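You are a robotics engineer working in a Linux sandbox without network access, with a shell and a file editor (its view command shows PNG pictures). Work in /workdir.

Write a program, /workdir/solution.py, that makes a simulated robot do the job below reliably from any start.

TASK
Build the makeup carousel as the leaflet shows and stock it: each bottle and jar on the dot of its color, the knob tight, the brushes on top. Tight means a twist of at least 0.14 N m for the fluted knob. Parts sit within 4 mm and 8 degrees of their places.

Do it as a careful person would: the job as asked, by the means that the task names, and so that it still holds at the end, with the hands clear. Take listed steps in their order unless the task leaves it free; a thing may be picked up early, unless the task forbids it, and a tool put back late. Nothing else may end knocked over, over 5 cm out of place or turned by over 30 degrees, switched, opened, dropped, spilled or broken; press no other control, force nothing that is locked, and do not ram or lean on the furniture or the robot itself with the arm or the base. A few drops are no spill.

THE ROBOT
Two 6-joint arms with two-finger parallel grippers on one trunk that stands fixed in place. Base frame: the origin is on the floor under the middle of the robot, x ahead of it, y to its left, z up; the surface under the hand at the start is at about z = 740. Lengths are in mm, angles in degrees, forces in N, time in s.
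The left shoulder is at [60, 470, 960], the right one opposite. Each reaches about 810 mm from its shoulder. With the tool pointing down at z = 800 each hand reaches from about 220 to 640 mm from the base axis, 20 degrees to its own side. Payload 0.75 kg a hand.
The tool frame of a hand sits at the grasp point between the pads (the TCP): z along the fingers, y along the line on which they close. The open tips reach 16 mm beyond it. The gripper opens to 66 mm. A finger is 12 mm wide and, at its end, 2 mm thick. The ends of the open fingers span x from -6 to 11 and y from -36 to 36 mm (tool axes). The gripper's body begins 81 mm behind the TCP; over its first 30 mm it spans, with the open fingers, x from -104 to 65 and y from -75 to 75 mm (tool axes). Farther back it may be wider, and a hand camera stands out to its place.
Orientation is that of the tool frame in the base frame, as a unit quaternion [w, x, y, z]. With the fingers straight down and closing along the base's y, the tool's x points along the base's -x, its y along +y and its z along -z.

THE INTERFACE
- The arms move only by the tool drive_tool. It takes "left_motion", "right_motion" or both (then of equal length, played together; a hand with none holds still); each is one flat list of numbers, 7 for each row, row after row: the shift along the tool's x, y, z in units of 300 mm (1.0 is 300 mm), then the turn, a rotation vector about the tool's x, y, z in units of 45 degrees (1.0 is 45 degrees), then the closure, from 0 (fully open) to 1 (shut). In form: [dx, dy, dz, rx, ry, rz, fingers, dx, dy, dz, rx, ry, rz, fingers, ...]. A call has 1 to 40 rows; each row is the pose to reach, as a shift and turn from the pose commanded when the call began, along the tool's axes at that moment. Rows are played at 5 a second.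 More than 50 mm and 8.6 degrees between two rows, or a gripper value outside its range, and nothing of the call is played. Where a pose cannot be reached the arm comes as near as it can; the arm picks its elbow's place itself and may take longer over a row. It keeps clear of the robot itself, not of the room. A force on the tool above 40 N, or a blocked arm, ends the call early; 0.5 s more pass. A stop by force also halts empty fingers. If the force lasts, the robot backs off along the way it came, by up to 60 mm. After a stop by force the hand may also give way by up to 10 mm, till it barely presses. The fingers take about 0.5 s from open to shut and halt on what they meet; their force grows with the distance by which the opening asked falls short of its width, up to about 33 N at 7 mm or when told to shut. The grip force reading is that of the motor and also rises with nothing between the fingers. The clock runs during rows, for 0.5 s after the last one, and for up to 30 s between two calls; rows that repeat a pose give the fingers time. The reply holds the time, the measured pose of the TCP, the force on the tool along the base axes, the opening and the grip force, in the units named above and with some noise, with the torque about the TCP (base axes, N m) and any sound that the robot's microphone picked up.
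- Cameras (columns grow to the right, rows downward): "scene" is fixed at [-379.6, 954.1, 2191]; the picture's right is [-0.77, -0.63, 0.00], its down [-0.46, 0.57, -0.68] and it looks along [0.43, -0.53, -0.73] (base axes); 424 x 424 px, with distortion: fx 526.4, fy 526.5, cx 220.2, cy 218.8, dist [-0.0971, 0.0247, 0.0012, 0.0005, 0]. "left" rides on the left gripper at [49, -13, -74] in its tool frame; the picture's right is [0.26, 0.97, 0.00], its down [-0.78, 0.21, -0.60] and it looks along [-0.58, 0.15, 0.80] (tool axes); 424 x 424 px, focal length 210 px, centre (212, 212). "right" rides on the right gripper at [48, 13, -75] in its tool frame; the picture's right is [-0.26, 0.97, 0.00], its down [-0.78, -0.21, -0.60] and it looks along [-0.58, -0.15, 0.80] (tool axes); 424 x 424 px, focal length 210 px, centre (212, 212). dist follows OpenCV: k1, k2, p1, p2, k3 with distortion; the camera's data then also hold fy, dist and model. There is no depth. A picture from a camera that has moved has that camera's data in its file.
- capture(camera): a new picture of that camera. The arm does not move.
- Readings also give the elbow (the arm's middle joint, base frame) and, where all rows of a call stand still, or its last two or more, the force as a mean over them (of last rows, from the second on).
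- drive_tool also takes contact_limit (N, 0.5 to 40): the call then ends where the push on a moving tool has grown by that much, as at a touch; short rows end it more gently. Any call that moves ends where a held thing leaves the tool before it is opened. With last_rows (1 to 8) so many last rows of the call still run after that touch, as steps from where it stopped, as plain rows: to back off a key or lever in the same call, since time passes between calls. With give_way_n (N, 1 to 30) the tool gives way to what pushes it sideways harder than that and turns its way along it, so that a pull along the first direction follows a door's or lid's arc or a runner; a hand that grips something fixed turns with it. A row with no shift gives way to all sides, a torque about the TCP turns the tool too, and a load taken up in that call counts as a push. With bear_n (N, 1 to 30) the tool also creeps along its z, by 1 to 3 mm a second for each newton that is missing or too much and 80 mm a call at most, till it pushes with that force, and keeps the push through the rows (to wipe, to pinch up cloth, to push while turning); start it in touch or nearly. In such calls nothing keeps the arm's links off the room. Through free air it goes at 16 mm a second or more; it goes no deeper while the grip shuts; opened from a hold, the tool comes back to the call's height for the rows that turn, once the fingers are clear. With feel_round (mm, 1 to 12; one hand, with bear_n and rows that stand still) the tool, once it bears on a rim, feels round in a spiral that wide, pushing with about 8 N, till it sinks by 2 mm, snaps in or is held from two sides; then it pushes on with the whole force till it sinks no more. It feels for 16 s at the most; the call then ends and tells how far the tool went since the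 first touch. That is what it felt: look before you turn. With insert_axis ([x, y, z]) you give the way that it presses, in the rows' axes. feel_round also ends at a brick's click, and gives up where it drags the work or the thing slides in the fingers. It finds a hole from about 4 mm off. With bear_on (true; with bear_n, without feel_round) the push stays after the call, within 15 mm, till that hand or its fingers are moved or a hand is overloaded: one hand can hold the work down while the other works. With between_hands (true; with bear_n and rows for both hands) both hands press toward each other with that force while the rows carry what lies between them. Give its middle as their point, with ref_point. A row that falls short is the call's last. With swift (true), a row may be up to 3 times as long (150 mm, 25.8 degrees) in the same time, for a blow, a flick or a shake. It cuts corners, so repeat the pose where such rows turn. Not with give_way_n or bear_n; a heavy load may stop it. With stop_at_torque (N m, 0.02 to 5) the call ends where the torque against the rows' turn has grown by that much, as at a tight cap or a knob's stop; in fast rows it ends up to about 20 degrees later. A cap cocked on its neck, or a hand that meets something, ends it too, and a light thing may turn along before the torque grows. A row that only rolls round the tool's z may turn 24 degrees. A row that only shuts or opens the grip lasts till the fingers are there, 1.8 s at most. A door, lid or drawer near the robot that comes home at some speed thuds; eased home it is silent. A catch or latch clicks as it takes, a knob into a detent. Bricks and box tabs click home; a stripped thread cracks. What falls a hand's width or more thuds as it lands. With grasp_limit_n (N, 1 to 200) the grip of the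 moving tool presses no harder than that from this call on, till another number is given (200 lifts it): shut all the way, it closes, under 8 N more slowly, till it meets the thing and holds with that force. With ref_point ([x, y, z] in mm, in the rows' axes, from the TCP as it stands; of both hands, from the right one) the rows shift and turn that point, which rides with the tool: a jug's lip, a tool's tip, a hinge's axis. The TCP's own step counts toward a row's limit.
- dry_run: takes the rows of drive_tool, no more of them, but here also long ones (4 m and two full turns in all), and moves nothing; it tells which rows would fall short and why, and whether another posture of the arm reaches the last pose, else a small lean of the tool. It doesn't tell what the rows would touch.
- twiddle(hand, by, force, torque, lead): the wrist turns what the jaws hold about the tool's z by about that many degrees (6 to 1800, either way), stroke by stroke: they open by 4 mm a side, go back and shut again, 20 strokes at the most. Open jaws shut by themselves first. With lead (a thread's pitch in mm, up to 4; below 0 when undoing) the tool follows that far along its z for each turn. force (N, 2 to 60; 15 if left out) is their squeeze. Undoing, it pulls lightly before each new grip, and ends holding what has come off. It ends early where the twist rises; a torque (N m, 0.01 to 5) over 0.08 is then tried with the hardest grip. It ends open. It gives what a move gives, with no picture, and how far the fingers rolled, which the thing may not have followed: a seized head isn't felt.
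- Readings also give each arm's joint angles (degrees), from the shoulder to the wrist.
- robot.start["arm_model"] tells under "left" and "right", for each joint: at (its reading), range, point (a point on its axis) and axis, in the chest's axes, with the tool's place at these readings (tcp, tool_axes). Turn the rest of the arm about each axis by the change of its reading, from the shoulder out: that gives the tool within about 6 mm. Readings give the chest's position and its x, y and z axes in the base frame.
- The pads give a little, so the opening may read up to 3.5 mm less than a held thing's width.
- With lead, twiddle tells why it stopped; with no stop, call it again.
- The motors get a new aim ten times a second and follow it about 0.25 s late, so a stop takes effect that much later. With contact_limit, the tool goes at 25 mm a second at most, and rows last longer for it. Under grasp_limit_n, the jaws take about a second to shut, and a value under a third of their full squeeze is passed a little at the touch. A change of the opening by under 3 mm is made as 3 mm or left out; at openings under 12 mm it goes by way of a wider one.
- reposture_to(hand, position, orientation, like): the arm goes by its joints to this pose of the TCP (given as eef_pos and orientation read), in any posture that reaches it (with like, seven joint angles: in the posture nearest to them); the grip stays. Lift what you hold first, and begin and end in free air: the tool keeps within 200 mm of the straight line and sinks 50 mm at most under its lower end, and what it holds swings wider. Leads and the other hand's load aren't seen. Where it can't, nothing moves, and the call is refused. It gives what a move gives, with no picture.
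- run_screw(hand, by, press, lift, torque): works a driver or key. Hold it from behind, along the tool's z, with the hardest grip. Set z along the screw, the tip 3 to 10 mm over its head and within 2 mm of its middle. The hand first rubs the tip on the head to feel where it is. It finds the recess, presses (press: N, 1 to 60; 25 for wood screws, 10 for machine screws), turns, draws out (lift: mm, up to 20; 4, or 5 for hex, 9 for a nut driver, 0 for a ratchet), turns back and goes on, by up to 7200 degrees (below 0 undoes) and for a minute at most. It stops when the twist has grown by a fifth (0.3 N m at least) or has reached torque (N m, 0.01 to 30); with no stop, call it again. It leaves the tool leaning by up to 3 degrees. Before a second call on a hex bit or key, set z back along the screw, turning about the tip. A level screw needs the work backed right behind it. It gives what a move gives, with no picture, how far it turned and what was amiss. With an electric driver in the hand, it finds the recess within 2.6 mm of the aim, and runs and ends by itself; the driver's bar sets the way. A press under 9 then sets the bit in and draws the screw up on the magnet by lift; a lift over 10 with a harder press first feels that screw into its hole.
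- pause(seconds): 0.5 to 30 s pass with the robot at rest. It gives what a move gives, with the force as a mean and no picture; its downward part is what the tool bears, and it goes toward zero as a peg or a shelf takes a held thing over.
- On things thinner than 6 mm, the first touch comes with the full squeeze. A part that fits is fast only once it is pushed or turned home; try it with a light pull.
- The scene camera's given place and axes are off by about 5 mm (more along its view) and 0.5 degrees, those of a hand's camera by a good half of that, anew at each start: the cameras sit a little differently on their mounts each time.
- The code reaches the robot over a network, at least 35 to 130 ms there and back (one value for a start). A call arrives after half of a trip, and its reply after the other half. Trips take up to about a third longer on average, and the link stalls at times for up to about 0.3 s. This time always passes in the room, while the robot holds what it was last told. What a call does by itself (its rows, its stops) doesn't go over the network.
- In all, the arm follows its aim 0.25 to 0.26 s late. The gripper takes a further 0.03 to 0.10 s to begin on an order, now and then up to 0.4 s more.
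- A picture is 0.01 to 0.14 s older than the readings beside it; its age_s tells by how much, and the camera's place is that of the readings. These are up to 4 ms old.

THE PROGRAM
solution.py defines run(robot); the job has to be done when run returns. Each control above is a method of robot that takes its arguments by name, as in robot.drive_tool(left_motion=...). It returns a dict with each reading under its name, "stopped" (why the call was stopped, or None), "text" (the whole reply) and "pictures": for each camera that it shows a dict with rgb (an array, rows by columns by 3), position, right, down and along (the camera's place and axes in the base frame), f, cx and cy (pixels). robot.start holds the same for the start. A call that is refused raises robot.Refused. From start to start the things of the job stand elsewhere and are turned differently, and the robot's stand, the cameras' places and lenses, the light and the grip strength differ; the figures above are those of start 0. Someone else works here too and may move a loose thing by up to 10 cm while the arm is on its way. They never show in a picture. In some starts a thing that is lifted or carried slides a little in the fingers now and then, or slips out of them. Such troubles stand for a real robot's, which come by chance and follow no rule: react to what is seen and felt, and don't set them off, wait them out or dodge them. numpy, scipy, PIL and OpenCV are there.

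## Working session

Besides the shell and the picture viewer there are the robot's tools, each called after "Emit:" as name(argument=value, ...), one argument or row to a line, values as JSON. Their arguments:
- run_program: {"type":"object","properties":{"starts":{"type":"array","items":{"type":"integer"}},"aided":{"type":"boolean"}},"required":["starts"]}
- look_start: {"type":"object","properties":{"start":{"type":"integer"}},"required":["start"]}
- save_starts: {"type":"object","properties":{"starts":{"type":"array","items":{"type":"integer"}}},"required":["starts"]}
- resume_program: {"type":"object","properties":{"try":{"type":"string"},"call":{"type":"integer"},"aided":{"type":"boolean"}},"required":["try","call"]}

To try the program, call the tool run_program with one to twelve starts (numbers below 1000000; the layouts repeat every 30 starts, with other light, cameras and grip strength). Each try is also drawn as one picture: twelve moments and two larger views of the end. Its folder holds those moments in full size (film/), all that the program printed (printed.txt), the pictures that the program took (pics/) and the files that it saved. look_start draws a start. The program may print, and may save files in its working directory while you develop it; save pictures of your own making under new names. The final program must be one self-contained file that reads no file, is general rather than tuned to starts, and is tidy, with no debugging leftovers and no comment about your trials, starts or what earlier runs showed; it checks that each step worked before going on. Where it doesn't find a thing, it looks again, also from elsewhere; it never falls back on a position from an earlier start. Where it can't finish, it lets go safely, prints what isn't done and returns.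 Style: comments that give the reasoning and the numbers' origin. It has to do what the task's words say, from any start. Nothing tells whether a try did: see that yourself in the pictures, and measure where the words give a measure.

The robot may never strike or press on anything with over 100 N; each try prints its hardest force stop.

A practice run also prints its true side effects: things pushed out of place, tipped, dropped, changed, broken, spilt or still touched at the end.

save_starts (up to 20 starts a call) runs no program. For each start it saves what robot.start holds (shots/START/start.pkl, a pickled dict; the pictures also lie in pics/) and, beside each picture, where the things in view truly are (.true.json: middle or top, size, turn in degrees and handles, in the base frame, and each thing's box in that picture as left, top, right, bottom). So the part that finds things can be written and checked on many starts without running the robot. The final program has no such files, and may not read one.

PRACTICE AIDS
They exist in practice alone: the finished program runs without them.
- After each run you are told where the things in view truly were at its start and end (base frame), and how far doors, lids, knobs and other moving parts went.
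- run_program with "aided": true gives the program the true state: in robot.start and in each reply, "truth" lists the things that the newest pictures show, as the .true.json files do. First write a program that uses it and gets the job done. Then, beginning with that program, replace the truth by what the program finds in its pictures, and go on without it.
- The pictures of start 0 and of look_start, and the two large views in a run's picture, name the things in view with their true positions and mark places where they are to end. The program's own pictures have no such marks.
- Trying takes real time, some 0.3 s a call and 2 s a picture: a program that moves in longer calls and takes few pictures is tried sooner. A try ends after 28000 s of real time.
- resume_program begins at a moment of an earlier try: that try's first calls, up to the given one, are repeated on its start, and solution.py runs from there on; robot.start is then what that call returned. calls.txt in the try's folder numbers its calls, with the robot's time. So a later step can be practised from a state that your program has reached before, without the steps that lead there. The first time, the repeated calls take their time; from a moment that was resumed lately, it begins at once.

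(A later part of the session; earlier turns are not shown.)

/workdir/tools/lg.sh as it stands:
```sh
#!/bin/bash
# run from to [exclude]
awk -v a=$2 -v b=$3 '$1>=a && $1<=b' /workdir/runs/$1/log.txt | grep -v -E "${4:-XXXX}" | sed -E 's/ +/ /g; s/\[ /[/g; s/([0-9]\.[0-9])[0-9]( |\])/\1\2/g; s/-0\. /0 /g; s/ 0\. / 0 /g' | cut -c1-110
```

```bash
cd /workdir; cat src/h_find.py src/i_world.py
```

```text
# ------------------------------------------------------------------------ finding things

# Where the pads go on a part, how wide it is there, and the turns at which they lie flat on it
# (a period as for parts). The fingertips reach 9 mm lower than these points. With the tool's best
# tilt, its camera sees past the part's top to its foot.
Grip = collections.namedtuple("Grip", "points width period tilt", defaults=[0])


class Kind:
    """A sort of part. It looks the same after a turn by its period; 0 means that it is round.
    Its mass (kg) is what an arm has to bear, and its lead the point that enters its seat first."""

    def __init__(self, name, shape, radius, height, period=0, grip=None, mass=0.05, proxy=None, lead=(0, 0, 0)):
        self.name, self.shape, self.radius, self.height, self.period = name, shape, radius, height, period
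        self.grip, self.mass, self.lead = grip, mass, lead
        self.proxy = proxy or shape   # what its colours are looked for with
        self.doubt = 12 if proxy else 4   # px by which the colours alone may misplace it

    def balls(self):
        """Points all over it, as balls without a radius."""
        points = self.shape.edges(np.array([1e4, 0, 0]))[:, :3]
        low = points * (1, 1, 0)
        points = np.vstack([points, low, low * 0.5])
        _, first = np.unique(np.rint(points / (4 + self.radius / 7)), axis=0, return_index=True)
        return np.c_[points[first], np.zeros(len(first))]

    def width(self, grasp):
        """How wide it is between the pads of a tool that has this pose in its frame."""
        pads = carry(grasp, [PAD + (x, 0, z) for x in (-4, 0, 4) for z in (-4, 0, 4)])
        return 2e4 * self.shape.cast(pads, carry(grasp, (0, 1e4, 0)))[1].max()

    @functools.cache
    def pattern(self, slant):
        """Points on the part and on the table round it, with their paints and weights, for an eye
        that lies toward +x, slant degrees from straight above. They hold for any turn of the part."""
        R = turn(1, slant)
        middle = UP * self.height / 2
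        eye = middle + R[:, 2] * 420
        half = 1.25 * np.hypot(self.radius, self.height / 2 * R[0, 2]) + 8
        u, v = np.meshgrid(*[np.linspace(-half, half, 41)] * 2)
        rays = middle + np.outer(u, R[:, 0]) + np.outer(v, R[:, 1]) - eye
        ground = eye - rays * (eye[2] / rays[:, 2:])
        names = np.array([str(paint) for paint, _, _ in self.proxy.solids] + ["ground"])
        casts = [self.proxy.cast(ground @ turn(2, yaw), eye @ turn(2, yaw)) for yaw in (0, 30, 60, 90)]
        seen = np.array([names[which] for which, _ in casts])
        paints = np.where((seen == seen[0]).all(0), seen[0], "None")
        away = cv2.distanceTransform((seen == "ground").all(0).reshape(u.shape).astype(np.uint8), cv2.DIST_L2, 3)
        away = away.ravel() * half / 20
        paints[(paints == "ground") & ((away < 3) | (away > 8 + half / 20))] = "None"
        points = ground + casts[0][1][:, None] * (eye - ground)
        groups = {p: np.flatnonzero(paints == p) for p in sorted(set(paints) - {"None"})}
        shares = {p: np.sqrt(len(i)) for p, i in groups.items() if p != "ground"}
        shares["ground"] = 0.4 * sum(shares.values())
        pattern = []
        for paint, i in groups.items():
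            share = shares[paint] / sum(shares.values())
            i = i[np.random.RandomState(0).permutation(len(i))[:int(4 + 60 * share)]]
            pattern.append((paint, points[i], share))
        return pattern

    def colour_score(self, picture, spots, thinning=1):
        """For each spot on the table: how much the picture looks as if the part stood there
        (0 to 1), and how much that view counts."""
        camera = picture.camera
        back = inverse(camera)
        feet = np.c_[spots, np.full(len(spots), TABLE_Z)]
        to_eye = camera[:3, 3] - feet - UP * self.height / 2
        distance = np.linalg.norm(to_eye, axis=1)
        slants = 10 * np.rint(np.degrees(np.arccos(to_eye[:, 2] / distance)) / 10).astype(int)
        middles = carry(back, feet + UP * self.height / 2)
        in_view = (middles[:, 2] > 30) & (np.abs(middles[:, :2]).max(1) < middles[:, 2] + self.radius)
        score, cover = np.zeros((2, len(spots)))
        for slant in np.unique(slants[in_view & (slants <= 60)]):
            i = np.flatnonzero(in_view & (slants == slant))
            toward = unit(to_eye[i] * (1, 1, 0))
            axes = np.stack([toward, np.cross(UP, toward), toward * 0 + UP], 1) @ camera[:3, :3]
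            for paint, points, share in self.pattern(int(slant)):
                pixels = picture.project(carry(back, feet[i])[:, None] + points[::thinning] @ axes)
                shown = picture.shows(pixels)
                u, v = np.moveaxis(np.rint(pixels).astype(int) * shown[..., None], -1, 0)
                # A geometric mean over the paints, so that each of them has to be there.
                alike = ((likeness(picture.tints[v, u], paint) * shown).sum(1) + 0.03) / (shown.sum(1) + 0.1)
                score[i] += share * np.log(np.maximum(alike, 0.01))
                cover[i] += share * shown.mean(1)
        return np.exp(score) * (cover > 0), np.clip(2 * cover - 1, 0, 1) * np.minimum(350 / distance, 1.5) ** 2

    def likely_spots(self, pictures, taken=(), count=1, last=(0, 0)):
        """The spots on the table, clear of the (spot, radius) that are taken, where the pictures
        together best show the part: (score, spot). Its last known spot is looked at first."""
        def agreement(spots, thinning):
            scores, weights = np.moveaxis([self.colour_score(p, spots, thinning) for p in pictures], 1, 0)
            return (scores * weights).sum(0) / (weights.sum(0) + 0.03 * len(pictures))

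        def grid(middle, half, step):
            x, y = np.meshgrid(*(m + np.arange(-(h // step), h // step + 1) * step for m, h in zip(middle, half)))
            return np.c_[x.ravel(), y.ravel()]

        step = 4 + self.radius // 4
        spots = grid((455, 0), (305, 700), step)   # all that the arms reach of the table
        for at, radius in taken:
            spots = spots[np.linalg.norm(spots - at, axis=1) > self.radius + radius - 6]
        rough, found = agreement(spots, 4), []
        seeds = [last] if np.linalg.norm(spots - last, axis=1).min() < step else []
        for _ in range(count):
            seeds.append(spots[rough.argmax()])
            rough[np.linalg.norm(spots - seeds[-1], axis=1) < 2 * self.radius] = -1
        for spot in seeds:
            for _ in range(3):   # uphill, until the best spot is no longer at the grid's border
                near = grid(spot, (step, step), step / 5)
                scores = agreement(near, 1)
                spot, moved = near[scores.argmax()], np.abs(near[scores.argmax()] - spot).max()
                if moved < 0.7 * step:
                    break
            if all(norm(spot - other) > step / 4 for _, other in found):
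                found.append((scores.max(), spot))
        return sorted(found, key=lambda offer: -offer[0])


def lump(paint, radius, z0, z1):
    s = Shape()
    s.solid(paint, prism(polygon(radius), z0, z1))
    return s


def rack_proxy():
    s = lump("pink", 40, 30, 80)
    s.solid(None, prism(rectangle(104, 116), 0, 20))
    return s


FOOT = Kind("foot", foot_shape(), 75, 52, 0, Grip([(0, 0, 38)], 16, 0), 0.0)   # it is never lifted
RING = Kind("glide ring", ring_shape(), 28, 12, 0, Grip([(0, 0, 10.5)], 56, 0))
TURNTABLE = Kind("turntable", turntable_shape(), 113, 38, 360, Grip([(0, 0, 19)], 24, 90), 0.35)
JARS = [Kind(p + " jar", jar_shape(p), 20.4, 40, 0, Grip([(0, 0, 29)], 40.8, 0)) for p in ("yellow", "teal")]
LACQUERS = [Kind(p + " lacquer", lacquer_shape(p), 15, 74, 0, Grip([(0, 0, 56)], 16.2, 0)) for p in ("purple", "red")]
PERFUME = Kind("perfume", bottle_shape("blue", 45, 23.4, 56, "gold", 79), 26, 79, 180, Grip([(0, 0, 71)], 19, 0))
FOUNDATIONS = [Kind(p + " foundation", bottle_shape(p, 27.3, 27.3, 59.4, "black", 83), 20, 83, 90,
                    Grip([(0, 0, 75)], 19, 0)) for p in ("tan", "brown")]
COLUMN = Kind("column", column_shape(), 24, 122, 90, Grip([(0, 0, 82)], 46, 90), 0.1)
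DIVIDER = Kind("divider", divider_shape(), 44, 100, 360, Grip([(-16, 0, 80), (-20, 0, 88), (-30, 0, 92)], 4, 180, 13), lead=(-44, 0, 0))
DECK = Kind("deck", deck_shape(), 70, 20, 90, Grip([(*at, 17.5) for at in CUPS], 30, 0), 0.12)
KNOB = Kind("knob", knob_shape(), 14.8, 37, 0, Grip([(0, 0, 26)], 29.6, 0))
BRUSH = Kind("brush", brush_shape(), 17.3, 70, 0, Grip([(0, 0, 57)], 34.8, 0, 15))
RACK = Kind("rack", rack_shape(RACK_SLOTS), 70, 104, 180, proxy=rack_proxy())
EMPTY_RACK = Kind("rack", rack_shape(), 78, 20, 360, proxy=lump("rack", 52, 0, 20))
# In the order of the search: a thing that has the colours of another comes after it.
KIT = [TURNTABLE, FOOT, DECK, RACK, PERFUME, *LACQUERS, *JARS, *FOUNDATIONS, *[BRUSH] * 4, RING, COLUMN, KNOB]


QUARTERS = [upright(0, 0, 0, yaw) for yaw in range(0, 360, 90)]


def toppled(kind, paint, middles, height, rolls=(0,), slope=0):
    """How a part lies once it has fallen over. It is looked for by the paint that it has round a
    point, one of middles mm up its axis, which is then height mm above the table. Returns a kind
    that stands for this patch of paint, and the part's poses in that kind's frame."""
    patch = Kind(kind.name, kind.shape, height, 2 * height, proxy=lump(paint, 0.9 * height, 0, 1.8 * height))
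    rests = [quarter @ pose(UP * height, turn(1, 90 - slope) @ turn(2, roll)) @ pose(-UP * middle)
             for quarter, roll, middle in itertools.product(QUARTERS, rolls, middles)]
    return patch, rests + [pose(UP * kind.height, turn(1, 180))] * (kind in SQUAT)


SQUAT = [*JARS, KNOB]   # these can also come to stand on their heads
TOPPLED = {PERFUME: [toppled(PERFUME, "blue", [28], 11.7, [90]), toppled(PERFUME, "blue", [28], 22.5)],
           COLUMN: [toppled(COLUMN, "white", [36, 66], 22.5, [0, 34, 56])],
           KNOB: [toppled(KNOB, "gold", [24], 14.5)],
           BRUSH: [toppled(BRUSH, "bristle", [58], 16.6, slope=5)],
           **{kind: [toppled(kind, kind.name.split()[0], [middle], height)] for kinds, middle, height in
              ((JARS, 16, 20), (LACQUERS, 19, 15), (FOUNDATIONS, 30, 13.7)) for kind in kinds}}
# How far up its axis a toppled part can be held, if its usual grip is out of reach.
BELLY = {PERFUME: 28, COLUMN: 45, KNOB: 10, BRUSH: 20, **dict.fromkeys(JARS + LACQUERS, 18), **dict.fromkeys(FOUNDATIONS, 25)}


# ----------------------------------------------------------------------------- the survey

LANDMARKS = [FOOT, TURNTABLE, DECK, PERFUME, *LACQUERS, FOUNDATIONS[0]]   # none is like anything else


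def finger_sighting(pictures, gap):
    """Where the camera sits on its mount. The fingers are all that stays sharp in a mean picture."""
    first = pictures[0]
    mean = Picture(dict(first.data, rgb=np.mean([p.data["rgb"] for p in pictures], 0)), first.calibration, first.q)
    fit = mean.fit(fingers_shape(gap), inverse(camera_mount(first.calibration.side)),
                   firmness(Calibration.SPREAD[12:]), reaches=(24, 16, 10, 6, 4, 3, 2, 1.5, 1.5))
    if fit.match < 0.7:
        raise Trouble("a hand camera does not show its fingers where they should be")
    return Sighting(first.calibration, first.q, None, fit)


def colour_sightings(pictures):
    """Rough bearings of the landmarks, picture by picture, for a first calibration."""
    sightings, places = [], {}
    for kind in LANDMARKS:
        found = [(*kind.likely_spots([p])[0], p) for p in pictures]
        scores, spots = np.array([f[0] for f in found]), np.array([f[1] for f in found])
        # Uncalibrated views of one thing lie up to some 60 mm apart.
        friends = (np.linalg.norm(spots[:, None] - spots, axis=2) < 60) & (scores > 0.5)
        group = np.flatnonzero(friends[(friends @ scores ** 4).argmax()])
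        if len(group) < 2:
            continue
        places[kind] = upright(*spots[group].mean(0), TABLE_Z)
        for i in group:
            p = found[i][2]
            T = inverse(p.camera) @ upright(*spots[i], TABLE_Z)
            ray = unit(inverse(T)[:3, 3])
            info = np.zeros((6, 6))
            info[:3, :3] = (np.eye(3) - 0.99 * np.outer(ray, ray)) / 4.0 ** 2
            sightings.append(Sighting(p.calibration, p.q, kind, Fit(T, info, 1.0, 1.0)))
    return sightings, places


# ------------------------------------------------------------------------- the world model

class Thing:
    """A part and where it is: on the table, on another thing, or in a hand (its parent)."""

    def __init__(self, kind, T, parent=None):
        self.kind, self.name = kind, kind.name
        self.seat = None   # where it has been built in
        self.home = None   # for a part that cannot stand by itself: where it can be put back
        self.origin = None   # where on the table it was last taken from
        self.tried = []    # the tool's poses in which it could not be taken
        self.put(T, parent)

    def put(self, T, parent=None):
        self.parent = parent
        self.local = T if parent is None else inverse(parent.T) @ T

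    @contextlib.contextmanager
    def supposed(self, T):
        """For planning ahead: meanwhile it is taken to be at T."""
        before = self.parent, self.local
        self.put(T)
        yield
        self.parent, self.local = before

    def slide(self, T):
        """Moves it toward a pose as far as it goes by sliding and turning on what it rests on."""
        level = unturned(self.T)
        d = offset(self.T @ level, T @ level)
        self.put(shifted(spun(self.T, d[5]), (*d[:2], 0)), self.parent)

    @property
    def T(self):
        return self.local if self.parent is None else self.parent.T @ self.local

    @property
    def spot(self):
        return self.T[:2, 3]

    @property
    def lies(self):
        return lean_of(self.T) > 45

    @property
    def inverted(self):
        return lean_of(self.T) > 135

    @property
    def ball(self):
        """The middle and the radius of a ball that holds it."""
        return carry(self.T, UP * self.kind.height / 2), np.hypot(self.kind.radius, self.kind.height / 2)

    @property
    def disc(self):
        """The middle and the radius of the patch of table that it takes up."""
        middle, radius = self.ball
        return middle[:2], radius if self.lies else self.kind.radius

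    def depth(self, T):
        """How far the fingertips of a tool at T reach below its top."""
        return carry(self.T, self.kind.balls[:, :3])[:, 2].max() - carry(T, PAD)[2] + 9


class Seat(collections.namedtuple("Seat", "host local period entry guide play chamfer",
                                  defaults=(0, 0.0, None, 1.3, 6.5))):
    """A place where a part is to go: its pose on a host (None for the table), after what turn the
    part fits again (0: any), how far above the seat it first touches, the thing to aim by, from
    how far aside the part still finds its way in, and how deep it may sink on a miss."""

    @property
    def T(self):
        return self.local if self.host is None else self.host.T @ self.local

    @property
    def inside(self):
        """Below this height, the part is past the chamfers."""
        return self.entry - min(self.chamfer, self.entry / 2)

    def turned(self, degrees):
        return self._replace(local=self.local @ upright(0, 0, 0, degrees))


class Table:
    """Where the table top is bare, as two pictures at least show, and where something tall stands."""
    CELL = 5.0
    CORNER = np.array([100.0, -850.0])

    def __init__(self, pictures, things):
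        cells = np.moveaxis(np.mgrid[:170, :340], 0, -1) * self.CELL + self.CORNER
        votes = np.zeros(cells.shape[:2], int)
        for p in pictures:
            points = carry(inverse(p.camera), np.insert(cells, 2, TABLE_Z, axis=-1))
            pixels = p.project(points)
            shown = p.shows(pixels) & (points[..., 2] > 50)
            u, v = np.moveaxis(np.rint(pixels).astype(int) * shown[..., None], -1, 0)
            votes += shown & (likeness(p.tints[v, u], "table") > 0.5)
        known = np.any([np.linalg.norm(cells - t.spot, axis=-1) < t.kind.radius + 12 for t in things], 0)
        speck = np.ones((3, 3), np.uint8)
        other = cv2.morphologyEx((~known & (votes < 2)).astype(np.uint8), cv2.MORPH_OPEN, speck)
        # Toward the robot the table just ends. Elsewhere the leaflet or a wall stands in the way.
        tall = (~known & (votes < 1) & ((cells[..., 0] > 480) | (cells[..., 1] < -560))).astype(np.uint8)
        tall = cv2.morphologyEx(tall, cv2.MORPH_OPEN, np.ones((7, 7), np.uint8))
        self.bare, self.open = (cv2.distanceTransform(1 - m, cv2.DIST_L2, 5) * self.CELL for m in (other, tall))

    def read(self, layer, points):
        i = np.clip(np.rint((points[..., :2] - self.CORNER) / self.CELL).astype(int), 0, np.array(layer.shape) - 1)
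        return layer[i[..., 0], i[..., 1]]

    def room(self, spots):
        """How far the table reaches round each spot."""
        return self.read(self.bare, spots)

    def distance(self, points):
        """How far points are from the walls and the leaflet, which is 270 mm high."""
        apart = self.read(self.open, points)
        return np.where(points[:, 1] < -560, apart, np.maximum(apart, points[:, 2] - 1020))


def room_to_stand(balls):
    """How far balls are from the robot's plate, and from the wide foot and the tower of each arm.
    The sizes are those at which dry_run finds the way barred."""
    x, y, z, radius = balls.T
    off_axis = np.hypot(x - 60, np.abs(y) - 470)
    parts = ((x - 172, z - 835), (off_axis - 109, z - 895), (off_axis - 76, z - 1020))
    return (np.max(parts, 1) - radius).min()


class World:
    """All that is known of the things on the table."""

    def __init__(self):
        self.things = []
        self.table = None

    def loose(self):
        return [t for t in self.things if t.parent is None]

    def clearance(self, balls, apart=(), enough=30.0):
        """The least distance between balls and anything but the table top and the things apart."""
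        least = min(enough, room_to_stand(balls), (self.table.distance(balls[:, :3]) - balls[:, 3]).min())
        for thing in self.things:
            if thing not in apart:
                middle, radius = thing.ball
                near = balls[np.linalg.norm(balls[:, :3] - middle, axis=1) - balls[:, 3] < radius + least]
                if len(near):
                    gaps = thing.kind.shape.distance(carry(inverse(thing.T), near[:, :3])) - near[:, 3]
                    least = min(least, gaps.min())
        return least

    def one(self, kind):
        return self.all(kind)[0]

    def all(self, kind):
        return [t for t in self.things if t.kind is kind]

    def riders(self, thing):
        return [t for t in self.things if t.parent is thing]

    def shape(self, thing):
        """What a thing is looked for by. The rack is mostly hidden by its dividers, so they count
        too. So does the turntable's column, which is much nearer to a camera above."""
        if thing.kind is EMPTY_RACK:
            return rack_shape([t.local for t in self.riders(thing)])
        if any(t.kind is COLUMN and t.seat for t in self.riders(thing)):
            return thing.kind.shape.joined(COLUMN.shape, FLOOR)
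        return thing.kind.shape

    def in_the_way(self, thing, camera):
        """The shapes, with their poses in the camera's frame, that may hide some of a thing."""
        def cone(t):
            middle, radius = t.ball
            ray = middle - camera[:3, 3]
            return unit(ray), np.arcsin(min(1.0, radius / norm(ray)))

        (way, width), back = cone(thing), inverse(camera)
        return [(t.kind.shape, back @ t.T) for t in self.things
                if t is not thing and not (t.parent is thing and thing.kind is EMPTY_RACK)
                and np.arccos(np.clip(cone(t)[0] @ way, -1, 1)) < cone(t)[1] + width]

    def best_views(self, thing, pictures):
        weights = [thing.kind.colour_score(p, thing.spot[None], 2)[1][0] for p in pictures]
        return [pictures[i] for i in np.argsort(weights)[::-1] if weights[i] > 0.1]

    def find_turn(self, thing, pictures, turns, span, pivot=None):
        """Gives a thing the one of some turns at which its edges best agree with the pictures."""
        poses = [spun(thing.T, by, pivot) for by in turns]
        if pictures and len(poses) > 1:
            shape = self.shape(thing)
            scores = [[score for score, _ in p.search(shape, inverse(p.camera) @ poses, span)] for p in pictures]
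            thing.put(poses[np.sum(scores, 0).argmax()], thing.parent)

    def sight(self, thing, picture, span, spreads=(6, 6, 6, 2, 2, 5)):
        """Fits a thing to a picture, up to span pixels from where it is expected. The spreads of
        its pose hold in the base's axes."""
        shape, others = self.shape(thing), self.in_the_way(thing, picture.camera)
        expected = inverse(picture.camera) @ thing.T
        (_, start), = picture.search(shape, [expected], span, others)
        return picture.fit(shape, expected, firmness(spreads, unturned(thing.T)), others, start=start)

    def sight_among(self, thing, picture, poses, span, prior):
        """The best fit of a thing near any of many poses."""
        shape, others = self.shape(thing), self.in_the_way(thing, picture.camera)
        poses = inverse(picture.camera) @ poses
        results = picture.search(shape, poses, span, others)
        best = np.argsort([-score for score, _ in results])[:6]
        return max((picture.fit(shape, poses[i], prior, others, start=results[i][1]) for i in best), key=evidence)

    def locate(self, thing, pictures, least=0.2, lost=False):
        """Puts a thing where the pictures best show one on the table, if they do so with the least
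        merit. Returns whether they do. One that is lost may also have toppled."""
        kind, before, offers = thing.kind, thing.T, []
        others = [t for t in self.things if thing not in (t, t.parent)]
        taken = [(t.disc[0], t.kind.radius) for t in others if t.T[2, 3] < TABLE_Z + 30]
        if lost:   # a gold cap must not pass for the knob, nor the leaflet for the column
            pictures = [p.without(others) for p in pictures]
        ways = [(kind, [np.eye(4)])] + TOPPLED.get(kind, []) * lost + [(RACK, QUARTERS)] * (kind is EMPTY_RACK)
        for finder, rests in ways:
            turns = np.arange(0, max(kind.period, 1) if finder is kind else 90, min(6, 300 / kind.radius))
            spots = [(score, spot) for score, spot in finder.likely_spots(pictures, taken, 5, before[:2, 3])
                     if not lost or self.table.room(spot) > 12]
            for (score, spot), rest in itertools.product(spots, rests):
                if score > max(0.25, 0.6 * spots[0][0]):
                    thing.put(upright(*spot, TABLE_Z) @ rest)
                    views = self.best_views(thing, pictures)[:3]
                    self.find_turn(thing, views[:2], turns, finder.doubt, (*spot, 0))
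                    fits = [self.sight(thing, p, finder.doubt) for p in views]
                    merit = score * np.mean([fit.match for fit in fits] or [0]) ** 2
                    if merit < least:
                        continue
                    if lost:
                        thing.slide(views[0].camera @ fits[0].T)
                    if lost and kind in TOPPLED:
                        # Its edges alone hardly tell one end from the other. Its paints do, and
                        # that it cannot lie within a neighbour.
                        merit *= np.mean([p.paint_match(kind.shape, f.T, kind.height) for p, f in zip(views, fits)])
                        merit *= np.clip(1.3 + self.clearance(moved_balls(thing.T, kind.balls), [thing]) / 10, 0.1, 1)
                    offers.append((merit, thing.T))
        thing.put(max(offers, key=lambda offer: offer[0], default=(0, before))[1])
        return bool(offers)

    def search(self, kinds, pictures):
        """Starts anew, with a thing of each kind that the pictures show. Returns the kinds that they don't."""
        earlier, self.things, missing = {t.kind: t.T for t in self.things}, [], []
        for kind in kinds:
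            thing = Thing(kind, earlier.get(kind, np.eye(4)))
            if self.locate(thing, pictures):
                self.things.append(thing)
            else:
                missing.append(kind)
        return missing

    def dot_colours(self, pictures):
        """The tint of the dot in each of the turntable's pockets."""
        turntable, tints = self.one(TURNTABLE), []
        for at, _ in POCKETS:
            points, seen = np.c_[polygon(6, at), np.full(24, FLOOR + 0.5)], []
            for p in pictures:
                T = inverse(p.camera) @ turntable.T
                pixels = p.project(carry(T, points))
                shown = p.shows(pixels) & (carry(T, points)[:, 2] > 30)
                for shape, where in [(TURNTABLE.shape, T), *self.in_the_way(turntable, p.camera)]:
                    shown &= shape.cast(carry(inverse(where) @ T, points), inverse(where)[:3, 3], -0.4)[0] < 0
                u, v = np.rint(pixels[shown]).astype(int).T
                seen += list(p.tints[v, u])
            tints.append(np.median(seen, 0) if seen else None)
        return tints

    def refine(self, pictures, own_fingers):
        """Fits the calibrations and the places of the things to the edges in all pictures."""
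        views = {t: self.best_views(t, pictures) for t in self.things}
        for rough in (True, False):
            sightings = [Sighting(p.calibration, p.q, t, self.sight(t, p, t.kind.doubt if rough else 1))
                         for t in views for p in views[t]]
            places = {t: t.T for t in self.things}
            misses = adjust(own_fingers + [s for s in sightings if s.fit.match > 0.55], places)
            for thing, T in places.items():
                thing.put(upright(*T[:2, 3], TABLE_Z, yaw_of(T)))
        return misses

    def unpack_rack(self):
        """From now on, the dividers are things of their own."""
        rack = self.one(RACK)
        rack.kind = EMPTY_RACK
        for slot in RACK_SLOTS:
            self.things.append(Thing(DIVIDER, rack.T @ slot, rack))
            self.things[-1].home = Seat(rack, slot, 180, 16, rack)
```

```bash
cd /workdir; cat src/j_plan.py
```

```text
# ------------------------------------------------------------------------------- planning

TRAVEL_Z = TABLE_Z + 145   # over the tallest loose thing, wherever someone may have put it
BRACE_GAP = 18
TILTS = (0, 10, 20, 28, 36, 44, 50, 53, 56, -12, -24)
TOPPLED_TILTS = (40, 50, 60, 75, 90, 105, 120, 135, 145)   # from the part's axis, like TILTS

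# A way to move a thing: the arm, the tool's pose in the thing's frame, how wide the thing is
# there, and how far the fingers open to take it.
Plan = collections.namedtuple("Plan", "cost arm grasp width opening")


def leaning(position, yaw, tilt):
    """A tool that points down, and tilt degrees toward yaw. Its camera is on the opposite side."""
    return pose(position, turn(2, yaw) @ turn(1, -tilt) @ POINTING_DOWN)


def facing(point, yaw, tilt, distance):
    """A leaning tool whose camera sees a point from some distance, a little short of the fingertips."""
    return leaning(point, yaw, tilt) @ pose(np.array([0.33, 0, -0.94]) * distance + (-48, 0, 75))


def turns(period):
    return range(0, 360, period or 15)


def moved_balls(T, balls):
    return np.c_[carry(T, balls[:, :3]), balls[:, 3]]


def room_between(these, those):
    """The least distance between two sets of balls, in space or in a plane."""
    return (np.linalg.norm(these[:, None, :-1] - those[:, :-1], axis=-1) - these[:, -1:] - those[:, -1]).min()


def within_reach(side, T):
    """The pose T, drawn toward the shoulder as far as the arm needs."""
    wrist = T[:3, 3] - T[:3, 2] * HAND - SHOULDER[side]
    excess = norm(wrist[:2]) - np.sqrt(max(590 ** 2 - wrist[2] ** 2, 0))
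    return shifted(T, -max(excess, 0) * unit(wrist * (1, 1, 0)))


class Planner:
    """Chooses grasps and ways that the arms can reach and that touch nothing."""

    def __init__(self, world, arms):
        self.world, self.arms = world, arms
        self.keep_clear = []   # discs (spot, radius) on which nothing is to be parked

    def nearer_arm(self, spot):
        return min(self.arms, key=lambda arm: norm(spot - SHOULDER[arm.side][:2]))

    def clearance(self, arm, q, gap, apart=(), load=None):
        """The room round an arm in a posture, and round its load (kind, pose in the tool's frame).
        apart lists the things and arms that don't count."""
        balls = arm.balls(q, gap)
        # The fingertips may come close to the table top; the rest of the hand may not.
        body = balls[balls[:, 3] > 0]
        least = min((body[:, 2] - body[:, 3]).min() - TABLE_Z, balls[:, 2].min() - TABLE_Z + 10)
        # The robot keeps clear of itself by its readings, not by where the hand truly is.
        least = min(least, room_to_stand(moved_balls(chain(arm.side, q)[0], hand_balls(arm.side, round(gap)))))
        if load:
            balls = np.vstack([balls, moved_balls(arm.calibration.tool(q) @ load[1], load[0].balls)])
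        for other in self.arms:
            if other is not arm and other not in apart:
                least = min(least, room_between(balls, other.balls(other.q, other.gap)) - 10)
        return min(least, self.world.clearance(balls, apart))

    def posture_cost(self, arm, T, lift, mass):
        """How awkward it is for an arm to come straight down to T from lift mm above."""
        if lean_of(T) < 118 or abs(T[2, 1]) > 0.5:   # the hand, or one of its fingers, would lie too low
            return np.inf
        postures = [arm.calibration.reading_for(raised(T, by)) for by in (0, lift)]
        cost = sum(strain(q) for q in postures) + (T[2, 1] / 0.25) ** 2
        return cost if cost < np.inf and gravity_load(arm.side, postures[0], mass)[1] < SHOULDER_LIMIT else np.inf

    def crowding(self, arm, T, gap, apart, least=2.5):
        """How close the hand comes to other things on its way down to T, as a cost."""
        room = min(self.clearance(arm, arm.reading_for(raised(T, by)), gap, [*apart, *self.arms]) for by in (3, 18, 35))
        return np.inf if room < least else 3 * max(0, 1 - room / 14) ** 2

    def lift_over(self, seat):
        return max(TRAVEL_Z - seat.T[2, 3], seat.entry + 25, 35)

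    def grasps(self, arm, thing, seat):
        """The tool's poses, in a standing thing's frame, in which an arm might hold it: (cost, pose, width)."""
        grip = thing.kind.grip
        tilts = [tilt for tilt in TILTS if tilt >= grip.tilt - 24 or seat.host is None]
        for point, yaw, tilt in itertools.product(grip.points, turns(grip.period), tilts):
            if not grip.period:   # one of the turns is to point straight away from the shoulder
                yaw += heading(carry(thing.T, point)[:2] - SHOULDER[arm.side][:2]) - yaw_of(thing.T)
            # A tool that leans backward hides the seat from its camera. A deep grip is the safer.
            cost = (max(tilt, 0) / 40) ** 2 + (min(tilt - grip.tilt * bool(seat.host), 0) / 18) ** 2 + 2 * (tilt > 45)
            cost += 0.1 * (point[2] - grip.points[0][2])
            # At the very end of the reach, the fingers' last millimetres have to do.
            yield cost, leaning(point, yaw, tilt) @ pose(-PAD - UP * 4 * (tilt > 45)), grip.width

    def toppled_grasps(self, arm, thing, seat):
        """The same for a thing that has fallen over. A tool that slants toward its foot can then also
        hold it upright. Where it is round, the tool may lean sideways, with a shallower grip."""
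        kind, down = thing.kind, heading(-thing.T[2, :2])
        for cost, z, period in ((0, kind.grip.points[0][2], kind.grip.period), (0.5, BELLY[kind], kind.period)):
            sideways = range(0, 360, 20) if thing.inverted else (0,) if period else (0, -20, 20)
            for aside, tilt, way in itertools.product(sideways, TOPPLED_TILTS, (1, -1)):
                grasp = leaning((0, 0, z), down + aside + 90 - 90 * way, tilt * way)
                grasp = grasp @ pose(-PAD - UP * 3 * bool(aside or thing.inverted))
                if lean_of(thing.T @ grasp) > 118:
                    width = kind.width(grasp) if cost else kind.grip.width
                    hand = moved_balls(grasp, hand_balls(arm.side, round(width) + 3))
                    if (kind.shape.distance(hand[:, :3]) - hand[:, 3]).min() > 0:
                        yield cost, grasp, width

    def plan(self, thing, seat, lift=None):
        """The cheapest way to take a thing to a seat, or None. With lift, it only rises so far."""
        options, known, mass = [], {}, thing.kind.mass
        spare = 13 if thing.kind is DIVIDER else 16 if thing.lies else 22

        def cached(function, arm, T, *more):
            key = (function, arm, *np.round(T[:3].ravel(), 2), more[0])
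            if key not in known:
                known[key] = function(arm, T, *more)
            return known[key]

        for arm in self.arms:
            for cost, grasp, width in (self.toppled_grasps if thing.lies else self.grasps)(arm, thing, seat):
                T = thing.T @ grasp
                cost += sum(3 * np.exp(-(norm(offset(T, tried)) / 22) ** 2) for tried in thing.tried)
                cost += self.posture_cost(arm, T, lift or max(TRAVEL_Z - thing.T[2, 3], 35), mass)
                if thing.kind is FOOT:   # it is best pushed with a pad, not dragged by their friction
                    cost += 1.5 - 1.5 * abs(T[:2, 1] @ unit(seat.T[:2, 3] - thing.spot))
                if cost < np.inf:
                    for end in (seat.turned(by).T @ grasp for by in turns(seat.period)):
                        total = cost + 1.5 * cached(self.posture_cost, arm, end, lift or self.lift_over(seat), mass)
                        if total < np.inf:
                            options.append((Plan(total, arm, grasp, width, min(OPEN, width + spare)), T, end))
        best = None
        for plan, T, end in sorted(options, key=lambda option: option[0].cost):
            if best and plan.cost >= best.cost:
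                break
            cost = plan.cost + cached(self.crowding, plan.arm, T, plan.opening, [thing])
            if cost < (best.cost if best else np.inf):
                cost += cached(self.crowding, plan.arm, end, plan.width + 9, [thing])
                if cost < (best.cost if best else np.inf):
                    best = plan._replace(cost=cost)
        return best

    def best_turn(self, arm, seat, lift=None):
        """The seat, turned so that the arm best brings what it holds there; None if it can't."""
        thing, offers = arm.held, []
        for by in turns(seat.period):
            turned = seat.turned(by)
            T = turned.T @ inverse(thing.local)
            cost = 1.5 * self.posture_cost(arm, T, lift or self.lift_over(seat), arm.mass)
            if cost < np.inf:   # the grip's own error may use up the plan's margin
                offers.append((cost + self.crowding(arm, T, arm.width + 9, [thing], least=0), turned))
        cost, turned = min(offers, key=lambda offer: offer[0], default=(np.inf, None))
        return turned if cost < np.inf else None

    def viewpoint(self, arm, point, distance, turned):
        """A pose from which an arm's camera sees a point from above, some distance away. The hand
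        is turned by about so many degrees from pointing away from its shoulder."""
        outward, offers = heading(point[:2] - SHOULDER[arm.side][:2]), []
        for yaw, tilt, farther in itertools.product(range(-180, 180, 30), (-20, -5, 10, 25), (0, 50)):
            T = facing(point, yaw, tilt, distance + farther)
            T = raised(T, max(0, TRAVEL_Z + 20 - T[2, 3]))
            cost = (wrap(yaw - turned - outward) / 60) ** 2 + (tilt / 30) ** 2 + farther / 25
            offers.append((cost + strain(arm.calibration.reading_for(T)), T))
        for cost, T in sorted(offers, key=lambda offer: offer[0]):
            if cost < np.inf and self.clearance(arm, arm.reading_for(T), OPEN, self.arms) > 15:
                return T
        return within_reach(arm.side, leaning((*point[:2], TRAVEL_Z + 110), outward, 30))

    def lookout(self, helper, arm, seat):
        """A pose from which a helper sees the face of the divider that an arm holds over a seat, all
        the way down, or None."""
        swept = np.vstack([arm.balls(arm.reading_for(raised(arm.T, -by)), arm.gap) for by in (0, 60, 120)])
        point, offers = carry(seat.T, (-10, 0, 105)), []
        for yaw, tilt, distance in itertools.product(turns(0), (20, 35, 50), (230, 280, 330)):
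            T, edge_on = facing(point, yaw, tilt, distance), np.cos(np.radians(yaw - yaw_of(seat.T))) ** 2
            if edge_on < 0.7:
                cost = 3 * edge_on + ((tilt - 35) / 20) ** 2 + distance / 80
                offers.append((cost + strain(helper.calibration.reading_for(T)), T))
        for cost, T in sorted(offers, key=lambda offer: offer[0]):
            if cost < np.inf:
                q = helper.reading_for(T)
                if self.clearance(helper, q, OPEN) > 25 and room_between(helper.balls(q, OPEN), swept) > 35:
                    return T
        return None

    def brace(self, arm):
        """How an arm can pinch the outer end of a divider, clear of a hand that turns the knob:
        the divider and the tool's pose in its frame."""
        def profile(balls):
            return np.c_[np.linalg.norm(balls[:, :2], axis=1), balls[:, 2:]]

        on_knob = raised(self.world.one(DECK).T, DECK_FLOOR + 29) @ leaning((0, 0, 0), 0, 0) @ pose(-PAD)
        swept, offers = hand_balls(arm.side, 40), []
        for divider, tilt in itertools.product(self.world.all(DIVIDER), range(10, 55, 5)):
            grasp = leaning((36, 0, 42), 0, -tilt) @ pose(-PAD)
            postures = [arm.calibration.reading_for(divider.T @ grasp @ pose((0, 0, -back))) for back in (0, 35, 70)]
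            cost = sum(strain(q) for q in postures)
            if cost < np.inf:
                room = min(self.clearance(arm, q, BRACE_GAP, [divider, *self.arms]) for q in postures)
                balls = moved_balls(inverse(on_knob), arm.balls(postures[0], BRACE_GAP))
                spare = room_between(profile(balls), profile(swept))
                if room > 3 and spare > 8:
                    offers.append((cost + 10 / room + 30 / spare, divider, grasp))
        if not offers:
            raise Trouble("the %s hand cannot hold the carousel" % arm.side)
        return min(offers, key=lambda offer: offer[0])[1:]

    def route(self, arm, goal):
        """Readings that take an arm, with what it holds, up, over everything and down to a pose."""
        load = arm.held and (arm.held.kind, arm.held.local)
        lowest = hand_balls(arm.side, round(arm.gap))
        lowest = np.vstack([lowest, moved_balls(load[1], load[0].balls)]) if load else lowest

        def room(q):
            return self.clearance(arm, q, arm.gap, [arm.held], load)

        def over(T, height):
            balls = moved_balls(T, lowest)
            return within_reach(arm.side, raised(T, max(0, height - (balls[:, 2] - balls[:, 3]).min())))

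        offers = []
        for height, inward in itertools.product(TRAVEL_Z + np.array([0, 30, 60, 95, 130]), (0, 60, 120)):
            a, b = over(arm.T, height), over(goal, height)
            across = swing(arm.reading_for(a), arm.reading_for(b))
            if inward:   # a swing bulges away from the shoulder; this draws its middle in
                middle = arm.calibration.tool((across[0] + across[-1]) / 2)
                drawn = shifted(middle, inward * unit((SHOULDER[arm.side] - middle[:3, 3]) * (1, 1, 0)))
                drawn = arm.calibration.reading_for(drawn)
                if strain(drawn) == np.inf:
                    continue
                bend = np.sin(np.pi * eased(len(across)))
                across = list(across + np.outer(bend, drawn - (across[0] + across[-1]) / 2))
            readings = across
            if norm(offset(arm.T, a)) > 4:
                readings = arm.straight(arm.T, a, 30) + readings
            if norm(offset(b, goal)) > 0.1:
                readings = readings + arm.straight(b, goal, 30)
            between = [(p + q) / 2 for p, q in zip(across, across[1:])]
            offers.append((min(room(q) for q in across + between), readings))
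            if offers[-1][0] > 14:
                break
        least, readings = max(offers, key=lambda offer: offer[0])
        if least < 4:
            raise Trouble("no free way for the %s arm" % arm.side)
        return readings

    def parking(self, thing, mover, taker, avoid=()):
        """Seats on the bare table, the best first, that one arm reaches and another reaches with ease."""
        spots = np.mgrid[220:660:15.0, -640:640:15.0].reshape(2, -1).T
        discs = [t.disc for t in self.world.loose() if t is not thing] + [*self.keep_clear, *avoid]
        room = np.min([np.linalg.norm(spots - at, axis=1) - radius for at, radius in discs], 0)
        room = np.minimum(room, self.world.table.room(spots) + 15) - thing.kind.radius
        spots, room = spots[room > 28], room[room > 28]
        costs = np.maximum(0, 1 - room / 70) * 3 + np.linalg.norm(spots - thing.spot, axis=1) / 400
        # Next to a wall, the hand has no room to turn.
        costs += np.maximum(0, 1 - self.world.table.read(self.world.table.open, spots) / 170) * 10
        for arm, far in ((mover, 620), (taker, 530)):
            reach = np.linalg.norm(spots - SHOULDER[arm.side][:2], axis=1)
            costs += (np.maximum(0, reach - far) ** 2 + np.maximum(0, 280 - reach) ** 2) / 45 ** 2
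        seats = []
        for spot in spots[np.argsort(costs)]:
            if all(norm(spot - seat.T[:2, 3]) > 40 for seat in seats) and len(seats) < 10:
                seats.append(Seat(None, upright(*spot, TABLE_Z)))
        return seats

    def stowage(self, thing, seat=None, avoid=()):
        """A plan and a parking place, off the discs to avoid, where a thing then stands; or None.
        With a seat, an arm has to be able to take it on from there to that."""
        mover = self.nearer_arm(thing.spot)
        for taker in self.arms[::-1] if seat else [mover]:
            for parking in self.parking(thing, mover, taker, avoid):
                plan = self.plan(thing, parking)
                with thing.supposed(parking.T):
                    if plan and (not seat or self.plan(thing, seat)):
                        return plan, parking
        return None

    def relaying(self, thing):
        """Like stowage, for a toppled thing that cannot be stood up from where it is: it is laid
        on its side in the open, with its foot pointing away from an arm or across that arm's way."""
        mover, flat = self.nearer_arm(thing.spot), thing.T
        if thing.inverted:
            flat = raised(TOPPLED[thing.kind][0][1][0], TABLE_Z)
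        middle = carry(flat, UP * thing.kind.height / 2) * (1, 1, 0)
        for parking, across in itertools.product(self.parking(thing, mover, mover), (90, -90, 180)):
            at = parking.T[:3, 3] * (1, 1, 0)
            across += heading(at - SHOULDER[mover.side]) - heading(flat[:2, 2])
            parking = Seat(None, shifted(spun(flat, across, middle), at - middle), 360 * bool(thing.kind.period))
            plan = self.plan(thing, parking)
            with thing.supposed(parking.T):
                if plan and self.stowage(thing):
                    return plan, parking
        return None

    def site(self):
        """Where to build: a spot that both arms reach well and that few things have to leave.
        Returns it and these things, and keeps the foot's way there clear from now on."""
        foot, offers = self.world.one(FOOT), []
        for spot in [foot.spot, *np.mgrid[310:480:10.0, -160:100:10.0].reshape(2, -1).T]:
            left, right = (norm(spot - SHOULDER[side][:2]) for side in ("left", "right"))
            # The right arm sets most parts and needs to point straight down over the middle.
            cost = (max(0, right - 520) / 22) ** 2 + (max(0, left - 580) / 35) ** 2
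            if spot[0] < 310 or right > 545 or cost > 25 or self.world.table.room(spot) < FOOT.radius - 5:
                continue
            lane = np.linspace(foot.spot, spot, 12)
            blockers = []
            for t in self.world.loose():
                beside_lane = np.linalg.norm(lane - t.spot, axis=1).min() - t.kind.radius - FOOT.radius
                beside_rim = norm(spot - t.spot) - t.kind.radius - TURNTABLE.radius
                # The ring and the turntable are gone by the time the carousel is wide. The knob
                # and the brushes are taken from beside it when it is tall.
                needed = -np.inf if t.kind in (RING, TURNTABLE) else 45 if t.kind in (KNOB, BRUSH) else 22
                if t is not foot and (beside_lane < 8 + t.kind.height / 8 or beside_rim < needed):
                    blockers.append(t)
                    cost += {EMPTY_RACK: np.inf, TURNTABLE: 6, DECK: 3}.get(t.kind, 1)
            discs = [(at, FOOT.radius) for at in lane] + [(spot, TURNTABLE.radius + 25)]
            offers.append((cost + norm(spot - foot.spot) / 300, spot, discs, blockers))
        cost, *choice = min(offers, key=lambda offer: offer[0], default=(np.inf,))
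        if cost == np.inf:
            raise Trouble("no room for the carousel within reach of both arms")
        spot, self.keep_clear, blockers = choice
        return spot, blockers
```

```bash
cd /workdir; cat dev/drop.py; tools/lg.sh 042_start31 215 245; echo; tools/lg.sh 042_start46 185 275 "held|spot"
```

```text
def tell(job,robot,thing):
    r=robot.capture(camera='scene');word=thing.name.split()[-1]
    job.log('TRUTH',[(t['centre'],t.get('tilt')) for t in r.get('truth') or [] if word in t['name'] and norm(np.subtract(t['centre'][:2],thing.spot))<220],'MODEL',thing.ball[0].round(),round(lean_of(thing.T)))
def let_fall(job,arm,h,tilt,rs):
    thing=arm.held;T=arm.T;depth=thing.depth(T);arm.line(raised(T,h),20);a=rs.uniform(0,6.28)
    if tilt: arm.line(arm.T@nudge((0,0,0,tilt*np.cos(a),tilt*np.sin(a),0)),20)
    arm.open_to(arm.gap+9);arm.held=None
    try: arm.line(raised(T,max(h+20,depth+12,85)),20)
    finally: arm.held=thing;arm.shut()
    if not arm.grips: raise Trouble('the %s slipped out of the fingers'%thing.name)
def run(robot):
    def body(robot):
        rs=np.random.RandomState(int(abs(np.asarray(robot.start['pictures']['scene']['rgb']).sum()))%10**6);done=set()
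        class Slippy(Job):
            def pick(s,thing,plan):
                Job.pick(s,thing,plan)
                if thing.kind is DIVIDER and not done and rs.rand()<.2:
                    done.add(thing);h=rs.uniform(10,40);s.log('TEST drop',thing.name,round(h));let_fall(s,plan.arm,h,0,rs)
        Slippy.__qualname__='Slippy';globals()['Slippy']=Slippy
        job=Slippy(robot);job.find_kit();job.mark('survey');w=job.world
        job.find_kit=tuple
        kinds=[LACQUERS[rs.randint(2)],FOUNDATIONS[rs.randint(2)],PERFUME,COLUMN,BRUSH,BRUSH]
        for kind in [KNOB,JARS[rs.randint(2)]]+[kinds[i] for i in rs.permutation(6)[:2]]:
            thing=w.all(kind)[rs.randint(len(w.all(kind)))];n=[0];h,tilt=rs.uniform(50,110),rs.uniform(10,25)+20*(kind in SQUAT)
            def step(thing):
                n[0]+=1
                if n[0]==1:
                    plan=job.planner.stowage(thing)[0];job.pick(thing,plan);let_fall(job,plan.arm,h,tilt,rs)
                tell(job,robot,thing);job.mark('found')
                for _ in range(3):
                    if thing.lies: job.stow(thing)
                if thing.lies: raise Trouble('still lies')
                if not job.spot(thing,job.view(job.planner.nearer_arm(thing.spot),thing.T[:3,3],260),8): raise Trouble('does not stand')
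            job.log('TEST',thing.name,round(h),round(tilt));job.patience=40
            try: job.persist(step,thing);job.log('RESULT ok',thing.name,n[0])
            except Trouble as e:
                job.log('RESULT failed',thing.name,e)
                for arm in job.arms:
                    if arm.held: job.release(arm,arm.held.T)
            tell(job,robot,thing);job.mark('tested')
        job.patience=12
        for phase in (job.build,job.leave):
            try: phase()
            except Trouble as trouble: print("Giving up: %s."%trouble)
        print("Not done: "+"; ".join(job.undone()) if job.undone() else "The carousel is built and stocked.")
    harness(robot,body)
216 spot brush [0.0 -0.3 0.3 -0.0] 0.8 0.76
218 spot brush [0.0 0.0 -0.3 0 ] 0.9 0.7
224 grip 22.6 [0.2 -0.6 0.2 0.4 -0.0 0.0]
228 held left [-0.8 -0.1 -0.1 0.0 0.2 -0.4] 0.9 0.52
230 lowered -2 [-0.2 0.7 0.9 0.7 0.1 -1.2] [-7.8, 2.9, 11.3]
237 spot brush [-9.6 5.6 0 0 ] 0.0 0.62
237 SAY Try 2 with the brush: does not stand.
238 MARK trouble4 569 67 249
240 spot brush [0. 0 0. 0.] 0.0 0.55
242 spot brush [0 0 0. 0.] 0.0 0.54
242 spot brush [0.0 0.5 0.2 -0.0] 0.9 0.79
243 TRUTH [] MODEL [447. 304. 755.] 85
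243 MARK found4 579 71 249
243 stow brush left 2.4 [280. 335.] 60

192 grip 22.3 [0.1 -0.2 -1.1 -0.7 1.6 -0.0]
198 lowered -2 [-1.2 1.4 -2.1 0.2 0.4 0.3] [-4.4, 9.4, 5.3]
204 SAY Try 3 with the brush: does not stand.
205 MARK trouble5 523 84 249
210 TRUTH [] MODEL [227. 264. 755.] 85
210 MARK found5 530 86 249
210 stow brush left 4.2 [221.4 179.9] 105
220 grip 33.1 [0.6 -1.1 -0.2 0.4 0.6 0.3]
227 lowered -2 [1.4 -1.1 2.4 -0.1 -0.4 -0.3] [0.4, -1.6, 8.8]
230 stow brush left 0.0 [221.4 179.9] 105
239 grip 32.9 [-0.3 0.6 -0.1 0.0 0.1 0.0]
243 lowered -2 [0.6 -0.5 0.8 0.2 -0.0 -0.3] [0.4, 0.0, 8.2]
246 stow brush left 4.0 [400. 50.] 60
256 grip 22.5 [0.4 1.0 0.3 0.0 0.1 -0.1]
262 lowered -2 [0.6 -1.8 -0.9 -0.4 -0.3 0.0] [-2.6, 6.8, 4.1]
269 SAY Try 4 with the brush: does not stand.
270 MARK trouble6 636 102 249
275 TRUTH [] MODEL [496. -1. 755.] 85
275 MARK found6 644 105 249
275 stow brush left 1.6 [265. -175.] 40
```

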